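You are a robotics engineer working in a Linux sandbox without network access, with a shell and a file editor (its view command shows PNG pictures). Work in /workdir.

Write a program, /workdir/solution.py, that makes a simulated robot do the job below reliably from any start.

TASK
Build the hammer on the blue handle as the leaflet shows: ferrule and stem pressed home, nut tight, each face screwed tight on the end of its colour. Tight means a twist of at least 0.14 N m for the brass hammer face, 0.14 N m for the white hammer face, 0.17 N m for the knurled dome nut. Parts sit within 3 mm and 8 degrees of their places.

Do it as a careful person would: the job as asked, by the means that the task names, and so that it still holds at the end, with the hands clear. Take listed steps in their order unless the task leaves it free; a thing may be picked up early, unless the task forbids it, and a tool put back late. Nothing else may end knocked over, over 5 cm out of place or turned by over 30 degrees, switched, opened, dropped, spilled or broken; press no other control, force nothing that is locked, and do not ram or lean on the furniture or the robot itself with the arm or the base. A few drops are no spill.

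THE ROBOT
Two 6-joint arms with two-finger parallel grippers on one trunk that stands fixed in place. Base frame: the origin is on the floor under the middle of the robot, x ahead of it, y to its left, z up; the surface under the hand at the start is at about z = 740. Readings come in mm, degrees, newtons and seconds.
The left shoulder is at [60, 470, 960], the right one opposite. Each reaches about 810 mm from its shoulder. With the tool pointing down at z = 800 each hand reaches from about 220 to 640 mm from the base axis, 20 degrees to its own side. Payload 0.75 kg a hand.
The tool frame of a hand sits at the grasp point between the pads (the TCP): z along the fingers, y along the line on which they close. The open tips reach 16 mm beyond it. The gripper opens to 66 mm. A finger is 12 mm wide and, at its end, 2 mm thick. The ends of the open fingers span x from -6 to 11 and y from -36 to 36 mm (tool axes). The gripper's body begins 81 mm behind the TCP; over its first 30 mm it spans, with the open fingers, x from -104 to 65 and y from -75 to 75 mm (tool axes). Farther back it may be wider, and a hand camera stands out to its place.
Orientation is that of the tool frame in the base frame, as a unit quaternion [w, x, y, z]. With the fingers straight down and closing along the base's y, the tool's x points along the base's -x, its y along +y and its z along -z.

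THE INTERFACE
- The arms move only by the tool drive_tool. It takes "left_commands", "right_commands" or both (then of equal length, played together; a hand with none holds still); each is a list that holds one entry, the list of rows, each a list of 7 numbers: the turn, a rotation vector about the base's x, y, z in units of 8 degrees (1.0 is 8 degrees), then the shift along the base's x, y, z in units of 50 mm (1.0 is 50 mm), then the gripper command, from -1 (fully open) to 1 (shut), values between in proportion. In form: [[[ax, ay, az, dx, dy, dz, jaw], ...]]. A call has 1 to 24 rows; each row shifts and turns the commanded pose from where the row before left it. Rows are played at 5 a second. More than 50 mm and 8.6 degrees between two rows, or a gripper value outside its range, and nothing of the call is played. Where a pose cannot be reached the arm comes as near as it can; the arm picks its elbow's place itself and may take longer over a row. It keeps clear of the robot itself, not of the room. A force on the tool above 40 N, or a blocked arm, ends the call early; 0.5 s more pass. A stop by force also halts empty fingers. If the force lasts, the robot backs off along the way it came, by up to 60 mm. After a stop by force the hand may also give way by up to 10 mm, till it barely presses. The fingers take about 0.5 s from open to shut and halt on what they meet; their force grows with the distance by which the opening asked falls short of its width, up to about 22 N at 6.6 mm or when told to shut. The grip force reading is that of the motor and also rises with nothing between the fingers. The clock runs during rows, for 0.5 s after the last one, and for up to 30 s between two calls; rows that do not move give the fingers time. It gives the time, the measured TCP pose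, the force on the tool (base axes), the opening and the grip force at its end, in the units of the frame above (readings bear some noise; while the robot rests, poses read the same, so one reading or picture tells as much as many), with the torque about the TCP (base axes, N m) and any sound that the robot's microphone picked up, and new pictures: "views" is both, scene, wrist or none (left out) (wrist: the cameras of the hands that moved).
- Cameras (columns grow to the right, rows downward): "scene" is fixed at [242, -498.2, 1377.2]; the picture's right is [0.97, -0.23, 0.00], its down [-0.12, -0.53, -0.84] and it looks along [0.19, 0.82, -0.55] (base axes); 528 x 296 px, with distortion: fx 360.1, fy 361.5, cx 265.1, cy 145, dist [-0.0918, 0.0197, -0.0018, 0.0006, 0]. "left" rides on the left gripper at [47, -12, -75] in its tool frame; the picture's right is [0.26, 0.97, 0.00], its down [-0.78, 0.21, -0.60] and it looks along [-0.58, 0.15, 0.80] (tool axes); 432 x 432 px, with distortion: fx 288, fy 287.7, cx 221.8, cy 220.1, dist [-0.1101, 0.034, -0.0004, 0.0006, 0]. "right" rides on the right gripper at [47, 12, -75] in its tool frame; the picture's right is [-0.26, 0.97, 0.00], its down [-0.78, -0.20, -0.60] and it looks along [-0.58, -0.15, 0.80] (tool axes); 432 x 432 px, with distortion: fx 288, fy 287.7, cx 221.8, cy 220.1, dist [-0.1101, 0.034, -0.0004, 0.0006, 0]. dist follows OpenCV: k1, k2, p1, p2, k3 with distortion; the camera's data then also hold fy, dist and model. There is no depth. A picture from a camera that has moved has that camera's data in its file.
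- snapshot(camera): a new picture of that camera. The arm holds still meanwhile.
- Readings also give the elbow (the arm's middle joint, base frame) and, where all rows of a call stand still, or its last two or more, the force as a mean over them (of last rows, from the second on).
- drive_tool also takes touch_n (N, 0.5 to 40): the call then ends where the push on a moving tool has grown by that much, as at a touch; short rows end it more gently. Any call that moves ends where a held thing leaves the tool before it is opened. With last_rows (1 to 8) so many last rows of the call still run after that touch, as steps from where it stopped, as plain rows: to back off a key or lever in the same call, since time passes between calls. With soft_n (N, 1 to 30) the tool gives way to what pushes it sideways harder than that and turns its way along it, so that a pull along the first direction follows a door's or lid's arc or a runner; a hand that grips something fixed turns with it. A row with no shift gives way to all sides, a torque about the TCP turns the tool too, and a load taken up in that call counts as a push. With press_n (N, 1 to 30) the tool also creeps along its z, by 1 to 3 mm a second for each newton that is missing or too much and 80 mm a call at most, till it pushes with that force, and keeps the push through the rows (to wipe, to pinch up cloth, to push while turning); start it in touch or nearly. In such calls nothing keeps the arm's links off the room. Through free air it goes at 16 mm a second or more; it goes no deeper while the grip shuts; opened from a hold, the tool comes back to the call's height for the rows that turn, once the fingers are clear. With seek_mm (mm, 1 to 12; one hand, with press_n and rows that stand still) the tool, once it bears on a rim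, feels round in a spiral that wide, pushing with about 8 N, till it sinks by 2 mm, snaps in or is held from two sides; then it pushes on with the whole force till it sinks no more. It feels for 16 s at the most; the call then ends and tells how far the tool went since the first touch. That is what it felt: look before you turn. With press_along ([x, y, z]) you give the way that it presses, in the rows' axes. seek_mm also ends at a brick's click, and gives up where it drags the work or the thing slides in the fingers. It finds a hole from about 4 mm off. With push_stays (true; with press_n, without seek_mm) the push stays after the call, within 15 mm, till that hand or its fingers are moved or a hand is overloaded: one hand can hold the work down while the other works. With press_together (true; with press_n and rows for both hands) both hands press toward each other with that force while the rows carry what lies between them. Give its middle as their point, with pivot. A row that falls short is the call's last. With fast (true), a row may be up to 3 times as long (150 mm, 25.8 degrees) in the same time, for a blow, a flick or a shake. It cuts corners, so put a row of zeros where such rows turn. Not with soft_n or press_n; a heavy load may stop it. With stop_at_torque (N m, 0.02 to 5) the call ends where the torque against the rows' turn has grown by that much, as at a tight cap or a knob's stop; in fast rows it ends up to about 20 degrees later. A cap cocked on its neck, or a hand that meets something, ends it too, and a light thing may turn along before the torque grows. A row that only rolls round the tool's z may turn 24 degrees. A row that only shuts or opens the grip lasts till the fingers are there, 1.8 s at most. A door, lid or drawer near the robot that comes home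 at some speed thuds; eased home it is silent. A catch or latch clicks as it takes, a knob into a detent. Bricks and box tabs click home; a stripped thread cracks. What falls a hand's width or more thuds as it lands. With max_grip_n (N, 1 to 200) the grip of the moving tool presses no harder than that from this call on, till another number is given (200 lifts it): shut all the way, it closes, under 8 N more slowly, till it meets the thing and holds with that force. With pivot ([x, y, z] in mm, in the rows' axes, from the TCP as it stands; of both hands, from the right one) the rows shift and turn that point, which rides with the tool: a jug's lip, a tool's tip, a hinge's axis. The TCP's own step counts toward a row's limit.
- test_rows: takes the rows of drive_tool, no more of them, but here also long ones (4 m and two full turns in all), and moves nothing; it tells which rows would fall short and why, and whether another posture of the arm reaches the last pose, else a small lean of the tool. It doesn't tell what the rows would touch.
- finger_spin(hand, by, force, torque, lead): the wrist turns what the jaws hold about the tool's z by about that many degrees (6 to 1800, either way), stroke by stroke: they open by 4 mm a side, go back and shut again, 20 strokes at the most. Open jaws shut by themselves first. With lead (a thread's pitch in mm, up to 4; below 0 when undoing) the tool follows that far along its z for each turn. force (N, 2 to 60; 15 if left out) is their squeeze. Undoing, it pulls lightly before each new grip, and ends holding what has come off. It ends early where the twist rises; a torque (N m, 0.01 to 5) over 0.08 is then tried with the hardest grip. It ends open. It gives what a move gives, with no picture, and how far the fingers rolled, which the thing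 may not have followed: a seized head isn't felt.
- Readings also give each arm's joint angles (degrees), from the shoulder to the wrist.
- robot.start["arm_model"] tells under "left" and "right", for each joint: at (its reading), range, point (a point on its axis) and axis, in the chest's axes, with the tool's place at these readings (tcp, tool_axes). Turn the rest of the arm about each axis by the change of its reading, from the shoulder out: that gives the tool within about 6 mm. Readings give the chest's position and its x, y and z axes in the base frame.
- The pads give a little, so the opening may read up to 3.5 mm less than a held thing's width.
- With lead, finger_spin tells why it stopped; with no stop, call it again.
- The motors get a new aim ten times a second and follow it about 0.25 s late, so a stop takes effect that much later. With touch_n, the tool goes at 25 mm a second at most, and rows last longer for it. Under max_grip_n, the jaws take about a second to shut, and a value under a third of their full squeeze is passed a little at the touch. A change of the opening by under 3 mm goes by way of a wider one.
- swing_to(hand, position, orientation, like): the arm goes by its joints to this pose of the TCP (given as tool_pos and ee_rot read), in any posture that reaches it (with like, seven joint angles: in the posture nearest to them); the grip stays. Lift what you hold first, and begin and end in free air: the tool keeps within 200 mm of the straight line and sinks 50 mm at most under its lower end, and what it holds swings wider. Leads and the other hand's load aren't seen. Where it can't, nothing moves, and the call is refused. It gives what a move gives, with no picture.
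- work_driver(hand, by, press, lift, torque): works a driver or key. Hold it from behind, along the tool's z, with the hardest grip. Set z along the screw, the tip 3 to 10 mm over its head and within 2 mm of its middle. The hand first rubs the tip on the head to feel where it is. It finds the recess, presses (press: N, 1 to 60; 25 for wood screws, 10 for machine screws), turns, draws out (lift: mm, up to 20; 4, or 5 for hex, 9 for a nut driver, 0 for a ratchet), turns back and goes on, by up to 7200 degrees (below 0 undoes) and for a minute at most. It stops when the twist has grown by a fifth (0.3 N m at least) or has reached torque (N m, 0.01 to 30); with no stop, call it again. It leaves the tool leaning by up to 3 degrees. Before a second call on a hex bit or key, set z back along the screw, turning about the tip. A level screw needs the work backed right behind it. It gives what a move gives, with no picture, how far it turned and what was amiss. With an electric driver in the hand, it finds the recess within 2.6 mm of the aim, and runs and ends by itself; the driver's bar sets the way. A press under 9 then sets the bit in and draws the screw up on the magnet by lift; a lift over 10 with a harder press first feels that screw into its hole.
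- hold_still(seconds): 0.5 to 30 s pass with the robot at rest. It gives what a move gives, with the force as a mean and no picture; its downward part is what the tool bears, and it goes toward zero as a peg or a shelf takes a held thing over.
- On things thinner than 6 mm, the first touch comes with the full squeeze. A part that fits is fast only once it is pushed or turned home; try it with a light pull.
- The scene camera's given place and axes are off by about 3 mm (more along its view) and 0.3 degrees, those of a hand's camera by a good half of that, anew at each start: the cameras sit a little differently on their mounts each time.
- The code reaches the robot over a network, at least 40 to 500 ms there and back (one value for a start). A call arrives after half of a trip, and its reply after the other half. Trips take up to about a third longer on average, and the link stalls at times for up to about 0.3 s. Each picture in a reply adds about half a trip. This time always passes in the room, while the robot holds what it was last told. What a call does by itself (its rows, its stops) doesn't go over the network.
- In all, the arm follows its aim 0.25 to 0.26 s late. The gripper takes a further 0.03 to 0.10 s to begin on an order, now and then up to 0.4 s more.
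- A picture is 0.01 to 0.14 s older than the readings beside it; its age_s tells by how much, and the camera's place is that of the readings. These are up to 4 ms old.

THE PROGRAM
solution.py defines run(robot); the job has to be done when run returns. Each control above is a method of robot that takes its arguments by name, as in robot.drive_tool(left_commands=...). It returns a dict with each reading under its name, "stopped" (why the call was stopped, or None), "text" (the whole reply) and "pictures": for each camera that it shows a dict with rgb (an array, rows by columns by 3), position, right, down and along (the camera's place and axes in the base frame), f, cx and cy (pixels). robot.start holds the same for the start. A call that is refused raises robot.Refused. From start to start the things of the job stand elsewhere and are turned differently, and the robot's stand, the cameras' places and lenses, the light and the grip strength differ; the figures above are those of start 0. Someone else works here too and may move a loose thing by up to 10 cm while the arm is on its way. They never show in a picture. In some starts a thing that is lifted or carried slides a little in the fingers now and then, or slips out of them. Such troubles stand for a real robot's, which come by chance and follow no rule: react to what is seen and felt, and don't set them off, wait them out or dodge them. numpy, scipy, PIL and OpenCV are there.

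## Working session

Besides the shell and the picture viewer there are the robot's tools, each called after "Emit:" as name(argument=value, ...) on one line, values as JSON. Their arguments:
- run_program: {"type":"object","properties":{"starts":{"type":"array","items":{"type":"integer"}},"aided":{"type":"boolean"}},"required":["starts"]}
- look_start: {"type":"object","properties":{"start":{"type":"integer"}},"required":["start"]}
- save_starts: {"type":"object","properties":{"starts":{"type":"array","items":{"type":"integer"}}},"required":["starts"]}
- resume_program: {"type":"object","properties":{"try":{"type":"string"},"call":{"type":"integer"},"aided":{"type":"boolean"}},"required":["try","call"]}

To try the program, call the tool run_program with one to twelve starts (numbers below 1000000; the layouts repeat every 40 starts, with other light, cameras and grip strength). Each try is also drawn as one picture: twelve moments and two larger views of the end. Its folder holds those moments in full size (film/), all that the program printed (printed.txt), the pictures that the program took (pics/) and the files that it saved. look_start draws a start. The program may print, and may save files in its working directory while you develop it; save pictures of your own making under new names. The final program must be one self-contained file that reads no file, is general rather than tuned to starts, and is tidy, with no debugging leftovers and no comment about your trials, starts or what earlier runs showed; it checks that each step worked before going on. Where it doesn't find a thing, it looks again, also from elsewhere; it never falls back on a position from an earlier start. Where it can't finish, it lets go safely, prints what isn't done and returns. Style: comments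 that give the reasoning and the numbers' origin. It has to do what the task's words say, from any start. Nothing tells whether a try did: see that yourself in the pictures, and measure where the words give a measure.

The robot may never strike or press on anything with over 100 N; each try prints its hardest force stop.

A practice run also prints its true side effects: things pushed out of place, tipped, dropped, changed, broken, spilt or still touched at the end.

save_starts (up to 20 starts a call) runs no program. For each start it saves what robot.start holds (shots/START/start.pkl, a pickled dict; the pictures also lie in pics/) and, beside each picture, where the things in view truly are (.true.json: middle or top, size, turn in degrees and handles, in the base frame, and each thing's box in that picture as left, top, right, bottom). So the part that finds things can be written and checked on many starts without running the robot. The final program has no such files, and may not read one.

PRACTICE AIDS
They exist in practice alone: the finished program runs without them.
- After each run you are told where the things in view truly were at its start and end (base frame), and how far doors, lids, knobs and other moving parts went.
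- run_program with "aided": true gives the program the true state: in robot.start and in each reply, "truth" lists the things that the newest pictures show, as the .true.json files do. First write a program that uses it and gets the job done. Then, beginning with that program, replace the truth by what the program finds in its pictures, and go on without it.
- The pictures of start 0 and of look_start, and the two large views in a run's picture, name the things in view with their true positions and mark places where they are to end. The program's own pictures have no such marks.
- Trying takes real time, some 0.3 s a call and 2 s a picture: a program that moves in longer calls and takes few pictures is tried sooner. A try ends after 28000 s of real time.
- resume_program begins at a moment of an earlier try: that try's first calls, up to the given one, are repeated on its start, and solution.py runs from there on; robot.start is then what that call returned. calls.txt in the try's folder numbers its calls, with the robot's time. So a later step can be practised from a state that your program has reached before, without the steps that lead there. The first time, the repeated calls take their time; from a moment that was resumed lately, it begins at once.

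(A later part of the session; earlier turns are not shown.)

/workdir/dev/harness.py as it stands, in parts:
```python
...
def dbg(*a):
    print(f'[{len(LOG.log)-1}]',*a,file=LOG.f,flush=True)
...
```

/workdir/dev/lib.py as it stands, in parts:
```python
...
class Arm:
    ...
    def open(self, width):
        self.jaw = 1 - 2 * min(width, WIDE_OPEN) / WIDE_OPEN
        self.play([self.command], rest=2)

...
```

```bash
cd /workdir && cat > sq.py <<'E'
import re,sys
for l in open(sys.argv[1] if '/' in sys.argv[1] else f'runs/{sys.argv[1]}/dbg.txt'):
    if 'sight' in l and len(sys.argv)<3: continue
    l=re.sub(r' @\d+ \{\}| T \[[^]]*\]|call drive_tool \{\} stopped= None','',l)
    l=re.sub(r'-?\d+\.\d\d+',lambda m:m[0] if abs(float(m[0]))<1 else '%.1f'%float(m[0]),l)
    print(re.sub(r' +',' ',l).replace('[ ','[').replace(' ]',']').replace('-0. ','0 ').replace('. ',' ').replace('.]',']').strip()[:420])
E
for s in 21 61; do python3 sq.py 020_start$s | grep 'peck\|heard\|seat\|shut\|check\|Tr\|head\|nut' | grep -v 'lifted\|seen'| cut -c1-150; python3 sq.py 020_start$s | grep push | sed 's/\[[-0-9.]* [-0-9.]* //;s/push //' | tr '\n' ';'; done
```

```text
[37] shut left w 26.4 F [2.9 -6.3 4] part [-22.6 -90.6 -0.71] ax [-0.03 0.02 57.3]
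[44] peck ferrule 0 [-2.1 1.6 -5.5] -0.3
[45] heard: snap
[45] seat left w 26.4 F [-4.4 5.8 3.4] part [-1.4 2.1 141.8] ax [1.2 -1.3 57.3]
[46] checkpoint 46
[69] shut left w 8.4 F [1.3 0.7 4.9] part [-5.7 142.4 -0.93] ax [-0.05 0.07 57.3]
[75] peck stem 0 [0.6 0.74 -0.67] 4.3
[76] peck stem 1 [0.79 1.8 -0.54] 5.8
[77] peck stem 2 [0.62 0.41 -0.73] 5.5
[78] peck stem 3 [-0.84 0.75 -8.0] -0.8
[80] heard: snap
[80] seat left w 8.6 F [-2.9 3.9 3.8] part [-0.89 0.07 123.2] ax [0.14 -0.15 57.3]
[104] shut left w 16.7 F [-3.7 -0.2 3.6] part [-86.8 218.3 1.8] ax [0.07 -0.08 57.3]
[111] peck sleeve 0 [-0.09 0.75 -7.8] 2.6
[112] peck sleeve 0 [0.01 1.3 -6.8] 0.3
[114] seat left w 17.8 F [-3.8 3.1 15.5] part [2.6 -1.4 163.6] ax [-0.18 0.34 57.3]
[118] checkpoint 118
[127] shut left w 27.8 F [-5.7 7.7 8.6] part [42.1 -135.1 7.8] ax [-0.01 -0.26 57.3]
[129] inhand [0.21 0.11 -1.3 0.46 1.3 0.63] 238 0.61 centre [36.4 -128.8 57.4] tilt 3.5 TRUTH head [36 -129 56] tilt 92 yaw 127.0
[131] inhand [1.0 -0.25 0.05 -0.13 -1.9 0.46] 236 0.55 centre [-0.99 4.5 265.2] tilt 1.6 TRUTH head [-1 4 262] tilt 90 yaw -83.0
[133] peck head 0 [-0.84 -0.37 -10.3] 2.2
[134] peck head 0 [-2.1 0.51 -7.8] -1.0
[136] seat left w 27.8 F [-5.5 4 9.1] part [0.23 -1.8 195.0] ax [0.06 0.77 57.3]
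[140] TRUTH head [0 0 204] tilt 90 yaw 107.0
[140] checkpoint 140
[150] shut left w 22.9 F [-9.6 7.2 7.8] part [83.4 -13.8 0.16] ax [0 -0.01 57.3]
[152] inhand [-0.14 0.33 0.78 -2.1 6.2 -0.01] 57 0.44 centre [86.7 -9.5 54.7] tilt 6.5 TRUTH nut [92 -6 56] tilt 1 yaw -26.0
[154] inhand [-0.37 0.48 3.4 -1.8 9.8 -0.03] 62 0.42 centre [-1.2 -3.7 258.4] tilt 10.2 TRUTH nut [6 -3 262] tilt 1 yaw -52.0
[157] checkpoint 157
[158] peck [-0.44 1.4 -1.2] 4.7
[159] peck [0.42 -0.59 -3.5] 4.6
[160] peck [0.48 0 -4.0] 5.9
[161] peck [0.15 1.3 -3.9] 3.0
[162] peck [1.5 0.04 -3.9] 6.3
[163] peck [0.02 0.07 -3.6] 5.7
[164] peck [-0.89 -0.2 -3.4] 5.0
[165] peck [-2.3 0.66 -3.5] 3.3
[166] peck [-1.6 -1.2 -3.6] 3.7
[167] peck [-1.3 -0.9 -3.5] 4.5
[168] peck [0.43 1.4 -4.0] 4.0
[169] peck [-0.06 1.4 -4.8] 2.8
[170] peck [-1 1.8 -4.8] 2.2
[171] peck [0.82 0.71 -5.8] 2.2
[172] checkpoint 172
[173] inhand [2.0 -0.43 -2.2 -3.7 2.7 0.03] 58 0.44 centre [2.2 -0.88 233.9] tilt 4.0 TRUTH nut [6 -1 234] tilt 26 yaw -51.0
[47] 2 0.25] 3.9;[48] 0 0.2] 2.7;[49] 4 0.1] 6.7;[50] 0 0.34] -1.1;[51] 6 0.04] 6.4;[52] 0 0.25] 0.8;[53] 8 -0.07] 11.2;[54] 0 0.25] -1.6;[55] 12 -0.31] 14.9;[56] 0 0.03] -0.3;[57] 18 -1.6] 17.6;[58] 0 -1.6] -0.3;[59] 4 -1.8] 7.7;[60] 0 -1.5] -3.2;[82] 2 -0.4] 0.9;[83] 0 -0.29] -3.0;[84] 4 -0.5] 4.3;[85] 0 -0.29] -4.9;[86] 6 -0.64] 8.1;[87] 0 -0.23] 3.1;[88] 8 -0.71] 13.9;[89] 0 -0.4] -3.7;[90] 12 -0.81] 15.6;[91] 0 -0.49] 1.2;[92] 18 -1.4] 16.9;[93] 0 -1.0] -2.1;[94] 4 -1.1] 5.0;[95] 0 -0.79] -4.1;[35] shut left w 26.2 F [-3.2 5.1 4.6] part [-22.7 -91.4 -1.1] ax [-0.01 0.03 57.3]
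[42] peck ferrule 0 [-0.6 1.1 -4.3] 2.3
[43] seat left w 26.2 F [-5.6 5.6 4.4] part [-0.92 1.6 142.4] ax [1.1 -1.6 57.3]
[44] checkpoint 44
[57] heard: snap
[58] heard: pop
[68] shut left w 8.4 F [-2.9 3.9 3.6] part [-5.5 142.2 -1.0] ax [-0.04 -0.01 57.3]
[75] peck stem 0 [0.35 0.31 -0.62] 5.9
[76] peck stem 1 [-0.14 0.41 -0.72] 6.2
[77] peck stem 2 [-0.93 0.25 -6.0] 2.0
[79] heard: snap
[79] seat left w 8.8 F [0.3 -1.2 7] part [0.47 -1.4 123.2] ax [-0.04 -0.08 57.3]
[106] shut left w 16.4 F [-1.1 1.9 1.6] part [-87.8 218.1 1.6] ax [0.08 -0.06 57.3]
[115] peck sleeve 0 [0.6 0.06 -7.1] 0.3
[116] peck sleeve 0 [1.2 -0.28 -6.8] 1.7
[118] seat left w 16.4 F [-6.6 6.3 8.8] part [0.97 0.87 159.7] ax [0.02 0.07 57.3]
[122] checkpoint 122
[131] shut left w 27.6 F [-1 3 8.2] part [42.2 -135.9 8.4] ax [-0.05 -0.27 57.3]
[133] inhand [0.59 0.1 -0.84 0.47 1.2 0.27] 240 0.68 centre [36.8 -131.6 57.4] tilt 3.3 TRUTH head [37 -132 56] tilt 91 yaw 130.0
[135] inhand [-0.03 -0.04 0.07 -0.24 -0.16 0.15] 238 0.69 centre [0.06 0.63 264.8] tilt 0.4 TRUTH head [1 1 264] tilt 88 yaw -90.0
[137] peck head 0 [-0.31 -0.67 -8.9] -0.5
[138] peck head 0 [-0.45 -0.44 -8.8] -0.5
[140] seat left w 27.6 F [-4.4 3.6 8] part [1.0 -1.8 192.3] ax [0.21 0.4 57.3]
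[144] TRUTH head [0 -1 204] tilt 90 yaw 105.0
[144] checkpoint 144
[157] shut left w 0.0 F [0 1.6 19.1] part [85.8 -17.1 0.18] ax [-0.01 0.01 57.3]
[159] inhand [-0.35 -0.38 0.95 -1.1 0.68 -0] 53 0.36 centre [82.7 -20.1 58.2] tilt 1.3 TRUTH nut [87 -18 9] tilt 0 yaw -25.0
[161] inhand [0.76 0.3 -0.49 4.9 3.7 0.02] 53 0.33 centre [0.31 -0.76 255.9] tilt 6.6 TRUTH nut [87 -18 9] tilt 0 yaw -25.0
[164] checkpoint 164
[165] peck [0.28 0.75 -10.7] 1.3
[166] peck [0.08 -0.36 -9.9] 1.5
[167] peck [0.61 -0.83 -9.7] 2.3
[168] peck [-0.85 0.81 -11.3] 0.0
[169] peck [0.59 0.6 -9.6] 2.5
[170] peck [0.31 -1.4 -9.8] 3.5
[171] peck [-1.1 1.1 -11.2] 0.8
[172] peck [-3.2 -0.37 -12.1] -1.4
[173] peck [-1.5 -0.68 -11.6] 0.1
[174] peck [-1.3 -1.2 -10.4] 2.1
[175] peck [0.72 1.1 -10.2] 0.9
[176] peck [-0.73 2.1 -12.4] -2.1
[177] peck [0.27 -0.85 -10.1] 2.5
[178] peck [-0.09 0.04 -9.9] 2.0
[179] checkpoint 179
[180] inhand [2.2 0.18 -1.6 2.9 16.9 0.09] 56 0.36 centre [1.5 0.32 228.7] tilt 17.9 TRUTH nut [87 -18 9] tilt 0 yaw -25.0
[45] 2 0.62] 3.9;[46] 0 0.91] 2.2;[47] 4 0.61] 4.1;[48] 0 0.83] -0.3;[49] 6 0.42] 7.9;[50] 0 0.74] -0.2;[51] 8 0.19] 13.3;[52] 0 0.53] 0.1;[53] 12 0.16] 13.7;[54] 0 0.6] 0.2;[55] 18 -0.01] 21.3;[56] 0 0.64] -0.9;[57] 4 0.32] 5.1;[58] 0 0.74] 0.2;[81] 2 -0.28] 1.2;[82] 0 -0.28] 0.7;[83] 4 -0.38] 5.8;[84] 0 -0.28] 1.7;[85] 6 -0.43] 11.7;[86] 0 -0.22] -0.2;[87] 8 -0.52] 13.2;[88] 0 -0.26] 1.2;[89] 12 -0.81] 17.1;[90] 0 -0.48] 2.2;[91] 18 -0.84] 20.5;[92] 0 -0.37] -0.3;[93] 4 -0.57] 6.0;[94] 0 -0.47] -0.7;
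```

```bash
cd /workdir && ls && wc -l src/* dev/*.py
```

```text
build.py
dev
mont.py
pics
runs
shots
solution.py
sq.py
src
start0
t.py
v
   146 src/a_geometry.py
   224 src/b_shapes.py
   179 src/c_vision.py
    84 src/d_linkage.py
   279 src/e_arm.py
    23 src/f_parts.py
    28 src/g_cell.py
    35 dev/ba.py
    24 dev/e1.py
    42 dev/e2.py
    13 dev/e3.py
    40 dev/em.py
    30 dev/fing.py
    46 dev/harness.py
    80 dev/kin.py
    35 dev/ld.py
   975 dev/lib.py
   108 dev/scene.py
    19 dev/t.py
    30 dev/t2.py
    45 dev/vis.py
    53 dev/x1.py
    18 dev/x2.py
    16 dev/x3.py
    14 dev/x4.py
   106 dev/xc.py
  2692 total
```

```bash
cd /workdir && cat src/a_geometry.py src/b_shapes.py src/c_vision.py
```

```text
"""Builds the leaflet's hammer on the blue handle.

Lengths are in mm, angles in degrees, poses are 4x4 matrices. All work is planned in the bench
frame: origin where the handle's axis meets the top of the parts board, x toward the leaflet, z up.
"""
import itertools
from collections import deque
from copy import copy
from functools import cached_property, lru_cache

import cv2
import numpy as np
from numpy.linalg import inv, norm
from scipy.sparse.csgraph import dijkstra
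from scipy.spatial import ConvexHull
from scipy.spatial.transform import Rotation


class Trouble(Exception):
    """A step did not work; the message says what was seen or felt."""


# ------------------------------------------------------------------------------------ geometry

X, Y, Z = np.eye(3)


def unit(vector):
    return vector / (norm(vector, axis=-1, keepdims=True) + 1e-12)


def angle(a, b):
    return np.degrees(np.arccos(np.clip(np.sum(unit(a) * unit(b), axis=-1), -1, 1)))


def grid(*axes):
    return np.array(list(itertools.product(*axes)), float)


def pose(rotation, position):
    rotation, position = np.asarray(rotation, float), np.asarray(position, float)
    out = np.zeros(np.broadcast_shapes(rotation.shape[:-2], position.shape[:-1]) + (4, 4))
    out[..., :3, :3], out[..., :3, 3], out[..., 3, 3] = rotation, position, 1
    return out


def shift(vector):
    return pose(np.eye(3), vector)


def turn(axis, degrees=1.0):
    """The turn about an axis through the origin; an array of angles gives an array of poses."""
    vector = np.radians(np.asarray(degrees, float)[..., None] * axis)
    matrix = Rotation.from_rotvec(vector.reshape(-1, 3)).as_matrix()
    return pose(matrix.reshape(vector.shape[:-1] + (3, 3)), np.zeros(3))


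def twist(six):
    """The pose made of a shift (first three numbers) and a rotation vector (last three)."""
    six = np.asarray(six, float)
    return shift(six[..., :3]) @ turn(six[..., 3:])


def untwist(poses):
    vector = Rotation.from_matrix(poses[..., :3, :3].reshape(-1, 3, 3)).as_rotvec(degrees=True)
    return np.concatenate([poses[..., :3, 3], vector.reshape(poses.shape[:-2] + (3,))], axis=-1)


def frame(origin, z, x_hint=None):
    """A pose with the given z axis, whose x axis is as near to the hint as can be."""
    z = unit(np.asarray(z, float))
    if x_hint is None:
        x_hint = X if abs(z[0]) < 0.9 else Y
    y = unit(np.cross(z, x_hint))
    return pose(np.stack(np.broadcast_arrays(np.cross(y, z), y, z), axis=-1), origin)


def apply(poses, points):
    """Moves a point or a list of points by a pose, or by each of an array of poses."""
    points = np.asarray(points, float)
    moved = np.atleast_2d(points) @ np.swapaxes(poses[..., :3, :3], -1, -2) + poses[..., None, :3, 3]
    return moved[..., 0, :] if points.ndim == 1 else moved


def between(start, end, fractions):
    """Poses on the straight way from one pose to another."""
    return start @ twist(np.asarray(fractions)[..., None] * untwist(inv(start) @ end))


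class Solid:
    """A convex body, kept as the planes of its faces."""

    def __init__(self, corners):
        self.corners = np.asarray(corners, float)
        self.planes = np.unique(ConvexHull(self.corners).equations.round(5), axis=0)

    @classmethod
    def box(cls, xs, ys, zs):
        return cls(grid(xs, ys, zs))

    @classmethod
    def cylinder(cls, radius, zs, x=0.0, y=0.0):
        around = np.radians(np.arange(0, 360, 30))
        return cls([(x + radius * np.cos(a), y + radius * np.sin(a), z) for a in around for z in zs])

    def moved(self, by):
        other = object.__new__(Solid)
        other.corners, other.planes = apply(by, self.corners), self.planes @ inv(by)
        return other

    def distance(self, points):
        """Negative inside; outside it never overrates the gap."""
        heights = self.planes[:, :3] @ points.reshape(-1, 3).T + self.planes[:, 3:]
        return heights.max(axis=0).reshape(points.shape[:-1])

    def hides(self, eye, points, grow=0.0):
        """Which of the sight lines from the eye to the points pass through the body."""
        start = self.planes[:, :3] @ eye + self.planes[:, 3] - grow
        slope = (points - eye) @ self.planes[:, :3].T
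        crossing = -start / np.where(abs(slope) < 1e-9, 1e-9, slope)
        enters = np.where(slope <= -1e-9, crossing, 0).max(axis=-1)
        leaves = np.where(slope > -1e-9, crossing, 1).min(axis=-1)
        return np.maximum(enters, 0) < np.minimum(leaves, 1)

    def skin(self, spacing):
        """Points about that far apart all over the surface, the corners among them."""
        points = [self.corners]
        for a, b, c in self.corners[ConvexHull(self.corners).simplices]:
            n = int(2 * max(norm(b - a), norm(c - a), norm(c - b)) / spacing) + 1
            i, j = np.triu_indices(n + 1)
            points.append(a + np.outer(i, b - a) / n + np.outer(n - j, c - a) / n)
        points = np.concatenate(points)
        first = np.unique(np.floor(points / spacing), axis=0, return_index=True)[1]
        return points[np.union1d(first, np.arange(len(self.corners)))]


def gaps(points, solids, limit):
    """The distance from each point to the nearest of the solids, up to the limit."""
    columns = np.ascontiguousarray(points.reshape(-1, 3).T)
    out = np.full(columns.shape[1], float(limit))
    for solid in solids:
        low, high = solid.corners.min(axis=0) - limit, solid.corners.max(axis=0) + limit
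        near = np.flatnonzero(np.all((columns > low[:, None]) & (columns < high[:, None]), axis=0))
        if len(near):
            out[near] = np.minimum(out[near], solid.distance(columns[:, near].T))
    return out.reshape(points.shape[:-1])
# -------------------------------------------------------------------------------------- shapes
# Sizes not given by the task were measured by fitting these shapes to calibrated hand pictures.
# A shape's outline(eye) gives the edge points seen from there, their directions (the shape lies
# to the left of them in the picture) and, for each, the colour channel that rises outward.

ANY, BRIGHTER, BLUER, GREENER, REDDER = range(5)

TABLE_Z, MAT_Z = -14.0, -12.0
BOARD = (-135, 115), (-230, 230), (-10.5, 0)
MAT = (-155, 300), (-250.2, 250.2), (TABLE_Z, MAT_Z)
LIP = (107, 115), (-230, 230), (0, 21.6)
BLOCK = (-40.15, 40.15), (-50.15, 50.15), (0, 36.3)
HOLDER = (22, 68), (135, 195), (0, 26)
HANDLE_TOP = 153.5


def line(a, b, count, trim=0.0):
    a, b = np.array(a, float), np.array(b, float)
    along = trim + (1 - 2 * trim) * (np.arange(count) + 0.5) / count
    return a + np.outer(along, b - a), np.tile(unit(b - a), (count, 1))


def circle(radius, z, count):
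    around = 2 * np.pi * np.arange(count) / count
    cos, sin = np.cos(around), np.sin(around)
    return np.c_[radius * cos, radius * sin, np.full(count, z)], np.c_[-sin, cos, 0 * cos]


def box_outline(box, eye, counts):
    """The edges of a box between a face that looks at the eye and one that does not."""
    pieces = [(np.zeros((0, 3)), np.zeros((0, 3)))]
    for k, high_i, high_j in itertools.product(range(3), (0, 1), (0, 1)):
        i, j = (k + 1) % 3, (k + 2) % 3
        sees_i = (eye[i] > box[i][high_i]) == high_i
        sees_j = (eye[j] > box[j][high_j]) == high_j
        if counts[k] and sees_i != sees_j:
            ends = np.zeros((2, 3))
            ends[:, i], ends[:, j], ends[:, k] = box[i][high_i], box[j][high_j], box[k]
            pieces.append(line(*(ends if (high_i == high_j) == sees_i else ends[::-1]), counts[k]))
    return joined(pieces)


def joined(pieces):
    return tuple(np.concatenate(column) for column in zip(*pieces))


def chosen(points, directions, keep, channel):
    return points[keep], directions[keep], np.full(len(points), channel)[keep]


class Turned:
    """A shape of revolution about z, given by (radius, height) from bottom to top, outside and in the bore.

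    A third number marks a corner that is sharp enough to show as a line even when both its sides are seen.
    """
    MARCH = np.array([0.4, 1, 2, 3.5, *np.arange(5.5, 45, 2.5)])  # steps along a sight line

    def __init__(self, outside, bore=(), channel=ANY):
        self.outside, self.bore = (np.array([p[:2] for p in side], float).reshape(-1, 2) for side in (outside, bore))
        self.channel = channel
        self.radius, self.length = self.outside.max(axis=0)
        ring = [*outside, *(bore[::-1] or [(0, self.length), (0, outside[0][1])])]
        self.corners, self.sharp = np.array([p[:2] for p in ring], float), np.array([len(p) > 2 for p in ring])
        self.sides = np.roll(self.corners, -1, axis=0) - self.corners
        self.normals = unit(self.sides)[:, ::-1] * (1, -1)
        # Points round each corner, and stations along each side, about 1.5 mm apart.
        counts = np.rint(4 * self.corners[:, 0]).astype(int)
        self.of_corner = np.repeat(np.arange(len(ring)), counts)
        self.around = np.concatenate([2 * np.pi * np.arange(n) / max(n, 1) for n in counts])
        counts = np.rint(norm(self.sides, axis=1) / 1.5).astype(int)
        self.of_side = np.repeat(np.arange(len(ring)), counts)
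        along = np.concatenate([(np.arange(n) + 0.5) / max(n, 1) for n in counts])
        self.stations = self.corners[self.of_side] + along[:, None] * self.sides[self.of_side]

    def radius_at(self, heights):
        return np.interp(heights, self.outside[:, 1], self.outside[:, 0], left=0, right=0)

    def contains(self, points):
        radii, heights = np.hypot(points[..., 0], points[..., 1]), points[..., 2]
        hollow = np.interp(heights, self.bore[:, 1], self.bore[:, 0], left=0, right=0) if len(self.bore) else 0
        return (radii >= hollow + 0.02) & (radii < self.radius_at(heights) - 0.02)

    def hides(self, eye, points):
        return self.contains(points + self.MARCH[:, None, None] * unit(eye - points)).any(axis=0)

    def outline(self, eye):
        def swept(flat, around):
            return np.c_[flat[:, 0] * np.cos(around), flat[:, 0] * np.sin(around), flat[:, 1]]

        points = swept(self.corners[self.of_corner], self.around)
        before, after = (swept(self.normals[self.of_corner - k], self.around) for k in (1, 0))
        facing = np.array([np.sum(normal * unit(eye - points), axis=1) for normal in (before, after)])
        rim = facing.prod(axis=0) < 0
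        keep = rim | (self.sharp[self.of_corner] & (facing.min(axis=0) > 0.15))
        tangents = np.c_[-np.sin(self.around), np.cos(self.around), 0 * self.around]
        outer = rim & (self.of_corner < len(self.outside))
        pieces = [(points[keep], tangents[keep], (before + after)[keep], outer[keep])]
        # Along a side, the sight line grazes where it is square to the normal.
        normals = self.normals[self.of_side]
        cosine = ((self.stations[:, 0] - normals[:, 1] * (eye[2] - self.stations[:, 1]) / (normals[:, 0] + 1e-9))
                  / (norm(eye[:2]) + 1e-9))
        keep = (abs(cosine) < 0.97) & (normals[:, 0] > 0)
        for side in (1, -1):
            around = np.arctan2(eye[1], eye[0]) + side * np.arccos(cosine[keep])
            pieces.append((swept(self.stations[keep], around), swept(unit(self.sides)[self.of_side][keep], around),
                           swept(normals[keep], around), np.ones(len(around), bool)))
        points, directions, outward, outer = joined(pieces)
        directions *= np.where(np.sum(np.cross(points - eye, directions) * outward, axis=1) > 0, 1, -1)[:, None]
        return chosen(points, directions, ~self.hides(eye, points), np.where(outer, self.channel, ANY))


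class Head:
    """The hammer head: a block drilled along z, standing on z = 0, with its white end toward +y."""
    BLOCK = (-14, 14), (-13, 13), (0, 26)
    AXIS_HEIGHT, SEAT, STUD_TIP = 13.0, 24.7, 32.0
    radius, length = 14.0, 26.0
    block = Solid.box(*BLOCK)
    end = Turned([(12.35, 13), (12.35, 20.8, 1), (12.35, SEAT, 1), (4, SEAT + 0.01), (4, 31), (3.3, STUD_TIP, 1)])
    ends = frame(AXIS_HEIGHT * Z, Y), frame(AXIS_HEIGHT * Z, -Y)

    @classmethod
    def outline(cls, eye):
        pieces = [chosen(*box_outline(cls.BLOCK, eye, (16, 14, 14)), slice(None), ANY),
                  chosen(*circle(5.2, cls.length * (eye[2] > 0), 24), slice(None), ANY)]
        for end in cls.ends:
            points, directions, channels = cls.end.outline(apply(inv(end), eye))
            pieces.append((apply(end, points), directions @ end[:3, :3].T, channels))
        points, directions, channels = joined(pieces)
        return chosen(points, directions, ~cls.hides(eye, points), channels)

    @classmethod
    def hides(cls, eye, points):
        return np.any([cls.block.hides(eye, points, -0.1)]
                      + [cls.end.hides(apply(inv(end), eye), apply(inv(end), points)) for end in cls.ends], axis=0)


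# A part's z axis points away from what it is put on, and z = 0 is the end that goes on first.
NECK = Turned([(14, 120.5), (13.5, 140.2), (12.7, 141.5), (10.4, 141.51), (10.4, 152.7), (9.7, HANDLE_TOP)],
              [(7.2, 120.5), (7.3, 152.7, 1), (8, HANDLE_TOP)], REDDER)
FERRULE = Turned([(13.6, 0), (13.9, 0.3), (13.95, 10.8), (13.1, 11.6)],
                 [(11.5, 0), (10.9, 0.7), (10.95, 10.7, 1), (11.7, 11.6)], BLUER)
STEM = Turned([(6.3, 0), (7, 0.7), (7, 29.9), (13.5, 29.91), (13.5, 33.1, 1), (4.87, 33.11), (4.87, 90), (3.9, 90.5),
               (3.9, 103), (3, 104, 1)])
SLEEVE = Turned([(11, 0, 1), (11.1, 2), (8.1, 8), (8.15, 28), (10.1, 32), (10.3, 34, 1)],
                [(6, 0), (5.35, 0.8, 1), (5.35, 33.2, 1), (6, 34)], GREENER)
NUT = Turned([(11.85, 0, 1), (11.85, 12, 1), (9.2, 15.3), (5, 17.5), (0, 18)],
             [(4.2, 0), (3.4, 0.8, 1), (3.4, 13), (0, 13.01)])
FACE_BORE = [(4.15, 0), (3.3, 0.9, 1), (3.3, 9), (0, 9.01)]
BRASS_FACE = Turned([(13.55, 0), (13.9, 0.55, 1), (14, 15.3), (12.45, 17.3, 1)], FACE_BORE, BLUER)
WHITE_FACE = Turned([(13.55, 0), (13.95, 0.55, 1), (14, 15.3), (13.1, 16.7), (11.5, 17.3)], FACE_BORE)


class Bench:
    """What stands fast: mat, parts board, steel block and handle. The cameras locate by it."""
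    board, lip, block = Solid.box(*BOARD), Solid.box(*LIP), Solid.box(*BLOCK)
    handle = Solid.cylinder(15, (36, 141))
    neck = Solid.cylinder(11, (141, HANDLE_TOP))
    table, mat = Solid.box((-190, 500), (-900, 900), (-60, TABLE_Z)), Solid.box(*MAT)
    holder = Solid.box(*HOLDER)
    leaflet = Solid([(x, y, z) for x, z in ((132, TABLE_Z), (280, 262), (400, 262), (400, TABLE_Z)) for y in (-260, 260)])
    wall = Solid.box((-900, 900), (570, 700), (-60, 900))
    bottles, cloths = Solid.box((-130, 400), (-900, -350), (-60, 80)), Solid.box((-130, 400), (320, 900), (-60, 55))
    solids = [table, mat, board, lip, block, handle, neck, holder, leaflet, wall, bottles, cloths]

    @classmethod
    def outline(cls, eye):
        def clear(points, *solids):
            return ~np.any([s.hides(eye, points, 3) for s in solids + (cls.handle, cls.neck)], axis=0)

        pieces = []
        p, d = box_outline(BOARD, eye, (24, 40, 0))
        pieces.append(chosen(p, d, clear(p, cls.block) & (p[:, 0] < 100), BLUER))
        p, d = box_outline(LIP, eye, (0, 40, 0))
        pieces.append(chosen(p, d, clear(p, cls.block) & (p[:, 2] > 5) & (p[:, 0] > 110), BLUER))
        p, d = box_outline(MAT, eye, (20, 20, 0))
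        pieces.append(chosen(p, d, clear(p, cls.block, cls.board) & (p[:, 0] < 120), GREENER))
        p, d = box_outline(BLOCK, eye, (12, 14, 5))
        pieces.append(chosen(p, d, clear(p), BRIGHTER))
        return joined(pieces)

    @staticmethod
    def height(points):
        """The level of board, mat or table under these points."""
        def over(box):
            return np.all([(box[k][0] < points[..., k]) & (points[..., k] < box[k][1]) for k in (0, 1)], axis=0)
        return np.where(over(BOARD), 0.0, np.where(over(MAT), MAT_Z, TABLE_Z))


class Hand:
    """The gripper at one opening, in the tool frame. A finger's y counts from its pad."""
    TIP = 16.1
    PAD_X = 3.5  # the middle of the fingertip
    BLADE = [(8.6, -0.3, TIP), (-1.2, -0.3, TIP), (8.6, 2.4, TIP), (-1.2, 2.4, TIP), (19.5, 5, -38),
             (19.5, 26, -38), (-21, 26, -38), *grid((-30, 19.5), (7.6, 26), (-62,))]
    KNUCKLE = [(x, y, z) for x, z in ((19, -38), (25, -44), (27, -50), (25, -57), (19, -61)) for y in (5.5, 26)]
    SLIDER = grid((-28, 20), (7.3, 30), (-60, -85))
    RAIL = Solid.box((-30, 30), (-75, 75), (-115, -81))
    CAMERA = Solid.box((30, 66), (-26, 26), (-100, -68))
    BRACKET = Solid.box((-108, -40), (-36, 36), (-165, -92))
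    MOTOR = Solid.box((-45, 32), (-36, 36), (-225, -115))

    def __init__(self, opening):
        self.opening = opening
        self.fingers = [Solid((np.array(piece) + Y * opening / 2) * (1, side, 1))
                        for piece in (self.BLADE, self.KNUCKLE, self.SLIDER) for side in (1, -1)]
        self.solids = self.fingers + [self.RAIL, self.CAMERA, self.BRACKET, self.MOTOR]

    @staticmethod
    @lru_cache(maxsize=None)
    def at(opening):
        return Hand(opening)

    @cached_property
    def skin(self):
        """Points all over the hand, and the berth that each needs: more where its place is less sure."""
        points = np.concatenate([solid.skin(9 if k < 2 else 26) for k, solid in enumerate(self.solids)])
        return points, np.interp(-points[:, 2], (0, 100), (0, 5))

    def outline(self, eye):
        p, d = joined([line((19.4, 26.05, -38), (8.55, 2.44, self.TIP), 24, 0.06),
                       line((8.55, -0.27, self.TIP), (-1.15, -0.27, self.TIP), 8, 0.16),
                       line((-1.15, -0.27, self.TIP), (-27.8, 7.3, -56), 24, 0.02)])
        p, mirror = p + Y * self.opening / 2, np.array([1, -1, 1])
        return chosen(np.r_[p, p * mirror], np.r_[d, -d * mirror], slice(None), BRIGHTER)
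# -------------------------------------------------------------------------------------- vision

class View:
    """One picture, the pose of its camera, and the solids that may stand in the way."""

    def __init__(self, picture):
        self.rgb = np.asarray(picture["rgb"])
        self.focal = np.array([picture["f"], picture.get("fy", picture["f"])])
        self.centre = np.array([picture["cx"], picture["cy"]])
        self.distortion = np.array(picture.get("dist", np.zeros(5)), float)
        self.pose = frame(picture["position"], picture["along"], picture["right"])
        self.size = np.array(self.rgb.shape[1::-1])
        self.screens, self.fingers = [], []  # the fingers are kept in the camera's own frame

    @property
    def eye(self):
        return self.pose[:3, 3]

    def pixels(self, local):
        """Pixels of points in the camera's frame; far outside the picture for those behind it."""
        x, y = np.moveaxis(local[..., :2] / np.maximum(local[..., 2:], 1e-3), -1, 0).clip(-3, 3)
        k1, k2, p1, p2, k3 = self.distortion
        r2 = np.minimum(x * x + y * y, 1.6)
        gain = 1 + r2 * (k1 + r2 * (k2 + r2 * k3))
        return self.centre + self.focal * np.stack([x * gain + 2 * p1 * x * y + p2 * (r2 + 2 * x * x),
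                                                    y * gain + 2 * p2 * x * y + p1 * (r2 + 2 * y * y)], axis=-1)

    def project(self, points):
        return self.pixels((points - self.eye) @ self.pose[:3, :3])

    def rays(self, pixels):
        matrix = np.r_[np.c_[np.diag(self.focal), self.centre], [Z]]
        flat = cv2.undistortPoints(pixels.reshape(-1, 1, 2).astype(float), matrix, self.distortion)[:, 0]
        return unit(np.c_[flat, np.ones(len(flat))] @ self.pose[:3, :3].T).reshape(pixels.shape[:-1] + (3,))

    def sees(self, points, screens=()):
        pixels = self.project(points)
        seen = np.all((pixels > 4) & (pixels < self.size - 5), axis=-1)
        for solid in (*[finger.moved(self.pose) for finger in self.fingers], *self.screens, *screens):
            seen[seen] = ~solid.hides(self.eye, points[seen], 0.8)
        return seen

    def normals(self, points, directions):
        along = unit(self.project(points + 0.1 * directions) - self.project(points))
        return np.stack([-along[..., 1], along[..., 0]], axis=-1)

    @cached_property
    def light(self):
        """The picture with its gamma undone: only there does blur leave an edge in its place."""
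        return ((self.rgb / 255.0) ** 2.2).astype(np.float32)

    @cached_property
    def channels(self):
        """Log brightness and log colour ratios, whose steps do not depend on light or colour cast."""
        red, green, blue = np.moveaxis(np.log(cv2.GaussianBlur(self.rgb.astype(np.float32), (0, 0), 0.7) + 12), 2, 0)
        return {BRIGHTER: (red + green) / 2, BLUER: 2 * (blue - red),
                GREENER: 3 * green - 1.5 * (red + blue), REDDER: red - blue}

    def edges(self, pixels, normals, channels, reach):
        """How far along each normal the best edge within reach lies, and its strength (0 to 1)."""
        offset, strength = np.zeros(len(pixels)), np.zeros(len(pixels))
        for channel in np.unique(channels):
            these = channels == channel
            at, normal, span, rough, sure = pixels[these], normals[these], reach, 0.0, 1.0
            if channel != ANY:
                step = profile_steps(self.channels[channel], at, normal, reach)[0][..., 0]
                rough, sure = best_peak(step, step / 0.1, reach)
                at, span = at + normal * rough[:, None], 2
            step, level = profile_steps(self.light, at, normal, span)
            step = norm(step, axis=2)
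            # Grain grows with the root of the light; 0.08 is some five times what it gives.
            fine, clear = best_peak(step, step / (np.sqrt(level.mean(axis=2)) + 0.05) / 0.08, span)
            offset[these], strength[these] = rough + fine, np.sqrt(sure * clear) if channel != ANY else clear
        return offset, strength


def sample(image, pixels):
    """The picture's values at a two-dimensional array of pixels."""
    pixels = pixels.astype(np.float32)
    values = cv2.remap(image, pixels[..., 0], pixels[..., 1], cv2.INTER_LINEAR, borderMode=cv2.BORDER_REPLICATE)
    return np.atleast_3d(values)


def profile_steps(image, pixels, normals, reach):
    """The change per pixel and the level along each normal, at half pixels, over 3 pixels' width."""
    line_pixels = pixels[:, None] + np.arange(-reach - 1, reach + 1.1, 0.5)[:, None] * normals[:, None]
    aside = np.stack([-normals[:, 1], normals[:, 0]], axis=1)[:, None]
    profile = sum(sample(image, line_pixels + k * aside) for k in (-1, 0, 1)) / 3
    return profile[:, 2:] - profile[:, :-2], profile[:, 1:-1]


def best_peak(step, strength, reach):
    places = np.arange(-reach, reach + 0.1, 0.5)
    before, here, after = step[:, :-2], step[:, 1:-1], step[:, 2:]
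    strength = np.where((here >= before) & (here > after), strength[:, 1:-1].clip(0, 2), 0)
    pick = np.arange(len(step)), (strength * np.exp(-(places / reach) ** 2)).argmax(axis=1)
    bend = np.minimum(before[pick] - 2 * here[pick] + after[pick], -1e-9)
    return places[pick[1]] + (0.25 * (before[pick] - after[pick]) / bend).clip(-1, 1), strength[pick].clip(0, 1)


class Fit:
    """Moves a shape till its outline lies on the edges in the views.

    The move is a twist about the pivot, whose covariance is known beforehand. After the fit,
    pose is the shape's, move the twist, information what the pictures alone say about it,
    count the number of outline points in sight, and support the share of them on an edge.
    """
    NOISE = 0.5  # px; twice the scatter of single edge points, as neighbours share their errors

    def __init__(self, shape, start, views, covariance, reaches, pivot=None, screens=()):
        pivot = start if pivot is None else pivot
        prior = inv(covariance)
        self.move, self.pose = np.zeros(6), start
        for reach in reaches:
            moved_pivot = pivot @ shift(self.move[:3])
            slopes, offsets, strengths = joined([self.measure(shape, v, moved_pivot, reach, screens) for v in views])
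            step, scale = np.zeros(6), max(reach / 4, 0.5)
            for _ in range(4):
                miss = offsets - slopes @ step
                weights = strengths / (1 + (miss / scale) ** 2) / max(self.NOISE, scale) ** 2
                self.information = slopes.T @ (slopes * weights[:, None])
                step = np.linalg.solve(self.information + prior, slopes.T @ (weights * offsets) - prior @ self.move)
            self.move = np.r_[self.move[:3] + step[:3], untwist(turn(step[3:]) @ turn(self.move[3:]))[3:]]
            self.pose = pivot @ twist(self.move) @ inv(pivot) @ start
        self.count = len(offsets)
        self.support = np.sum(strengths * np.exp(-(offsets - slopes @ step) ** 2 / 2)) / max(self.count, 1)
        self.covariance = inv(self.information + prior)

    def measure(self, shape, view, pivot, reach, screens):
        """For each outline point in sight: its pixel shift per unit of twist, and the edge near it."""
        points, directions, channels = shape.outline(apply(inv(self.pose), view.eye))
        points, directions = apply(self.pose, points), directions @ self.pose[:3, :3].T
        seen = view.sees(points, screens)
        if not seen.any():
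            return np.zeros((0, 6)), np.zeros(0), np.zeros(0)
        points = points[seen]
        pixels, normals = view.project(points), view.normals(points, directions[seen])
        nudged = apply(pivot @ NUDGES @ inv(pivot), points)
        slopes = np.sum((view.project(nudged) - pixels) * normals, axis=2).T / NUDGE
        return (slopes, *view.edges(pixels, normals, channels[seen], reach))


NUDGE = 0.01
NUDGES = twist(NUDGE * np.eye(6))


def spread(mm, degrees):
    """The covariance of a pose that may be that far off; each is one number or three."""
    return np.diag(np.r_[np.broadcast_to(mm, 3), np.broadcast_to(degrees, 3)] ** 2.0)


def best_camera(view, cameras, blur):
    """Of many poses of the camera, the one from which the bench's outline best matches the picture."""
    slopes = np.zeros((len(view.channels) + 1, *(view.size[::-1] + 2), 2), np.float32)
    for channel, image in view.channels.items():
        slope = np.dstack([cv2.Sobel(image, -1, 1, 0), cv2.Sobel(image, -1, 0, 1)]) / 8
        size = norm(slope, axis=2, keepdims=True)
        slopes[channel, 1:-1, 1:-1] = cv2.GaussianBlur(slope * size / (size ** 2 + 0.01), (0, 0), blur)
    points, directions, channels = Bench.outline(cameras[:, :3, 3].mean(axis=0))
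    scores = []
    for some in np.array_split(inv(cameras), len(cameras) // 1000 + 1):
        pixels = view.pixels(apply(some, points))
        along = unit(view.pixels(apply(some, points + directions)) - pixels)
        u, v = np.moveaxis(np.clip(np.rint(pixels).astype(int) + 1, 0, view.size + 1), -1, 0)
        slope = slopes[channels, v, u]
        scores.append(np.sum(slope[..., 1] * along[..., 0] - slope[..., 0] * along[..., 1], axis=1))
    return cameras[np.concatenate(scores).argmax()]


def find_bench(view, table_height):
    """The bench's pose in the frame of the view's camera pose, with the fit that proves it."""
    middle, camera = np.array([450.0, 0.0, 0.0]), view.pose
    # First all that the arms can reach, then the neighbourhood of the best match.
    for span, step, blur in (((250, 350, 30), (12, 12, 5), 3), ((12, 12, 5), (3, 3, 1), 1.5)):
        places = middle + grid(*[np.arange(-a, a + 1, b) for a, b in zip(span, step)])
        benches = shift(places * (1, 1, 0) + Z * (table_height - TABLE_Z)) @ turn(Z, places[:, 2])
        bench = camera @ inv(best_camera(view, inv(benches) @ camera, blur))
        middle = untwist(bench)[[0, 1, 5]]
    return Fit(Bench, bench, [view], spread((10, 10, 3), (0.3, 0.3, 2)), (4, 3, 2))
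```

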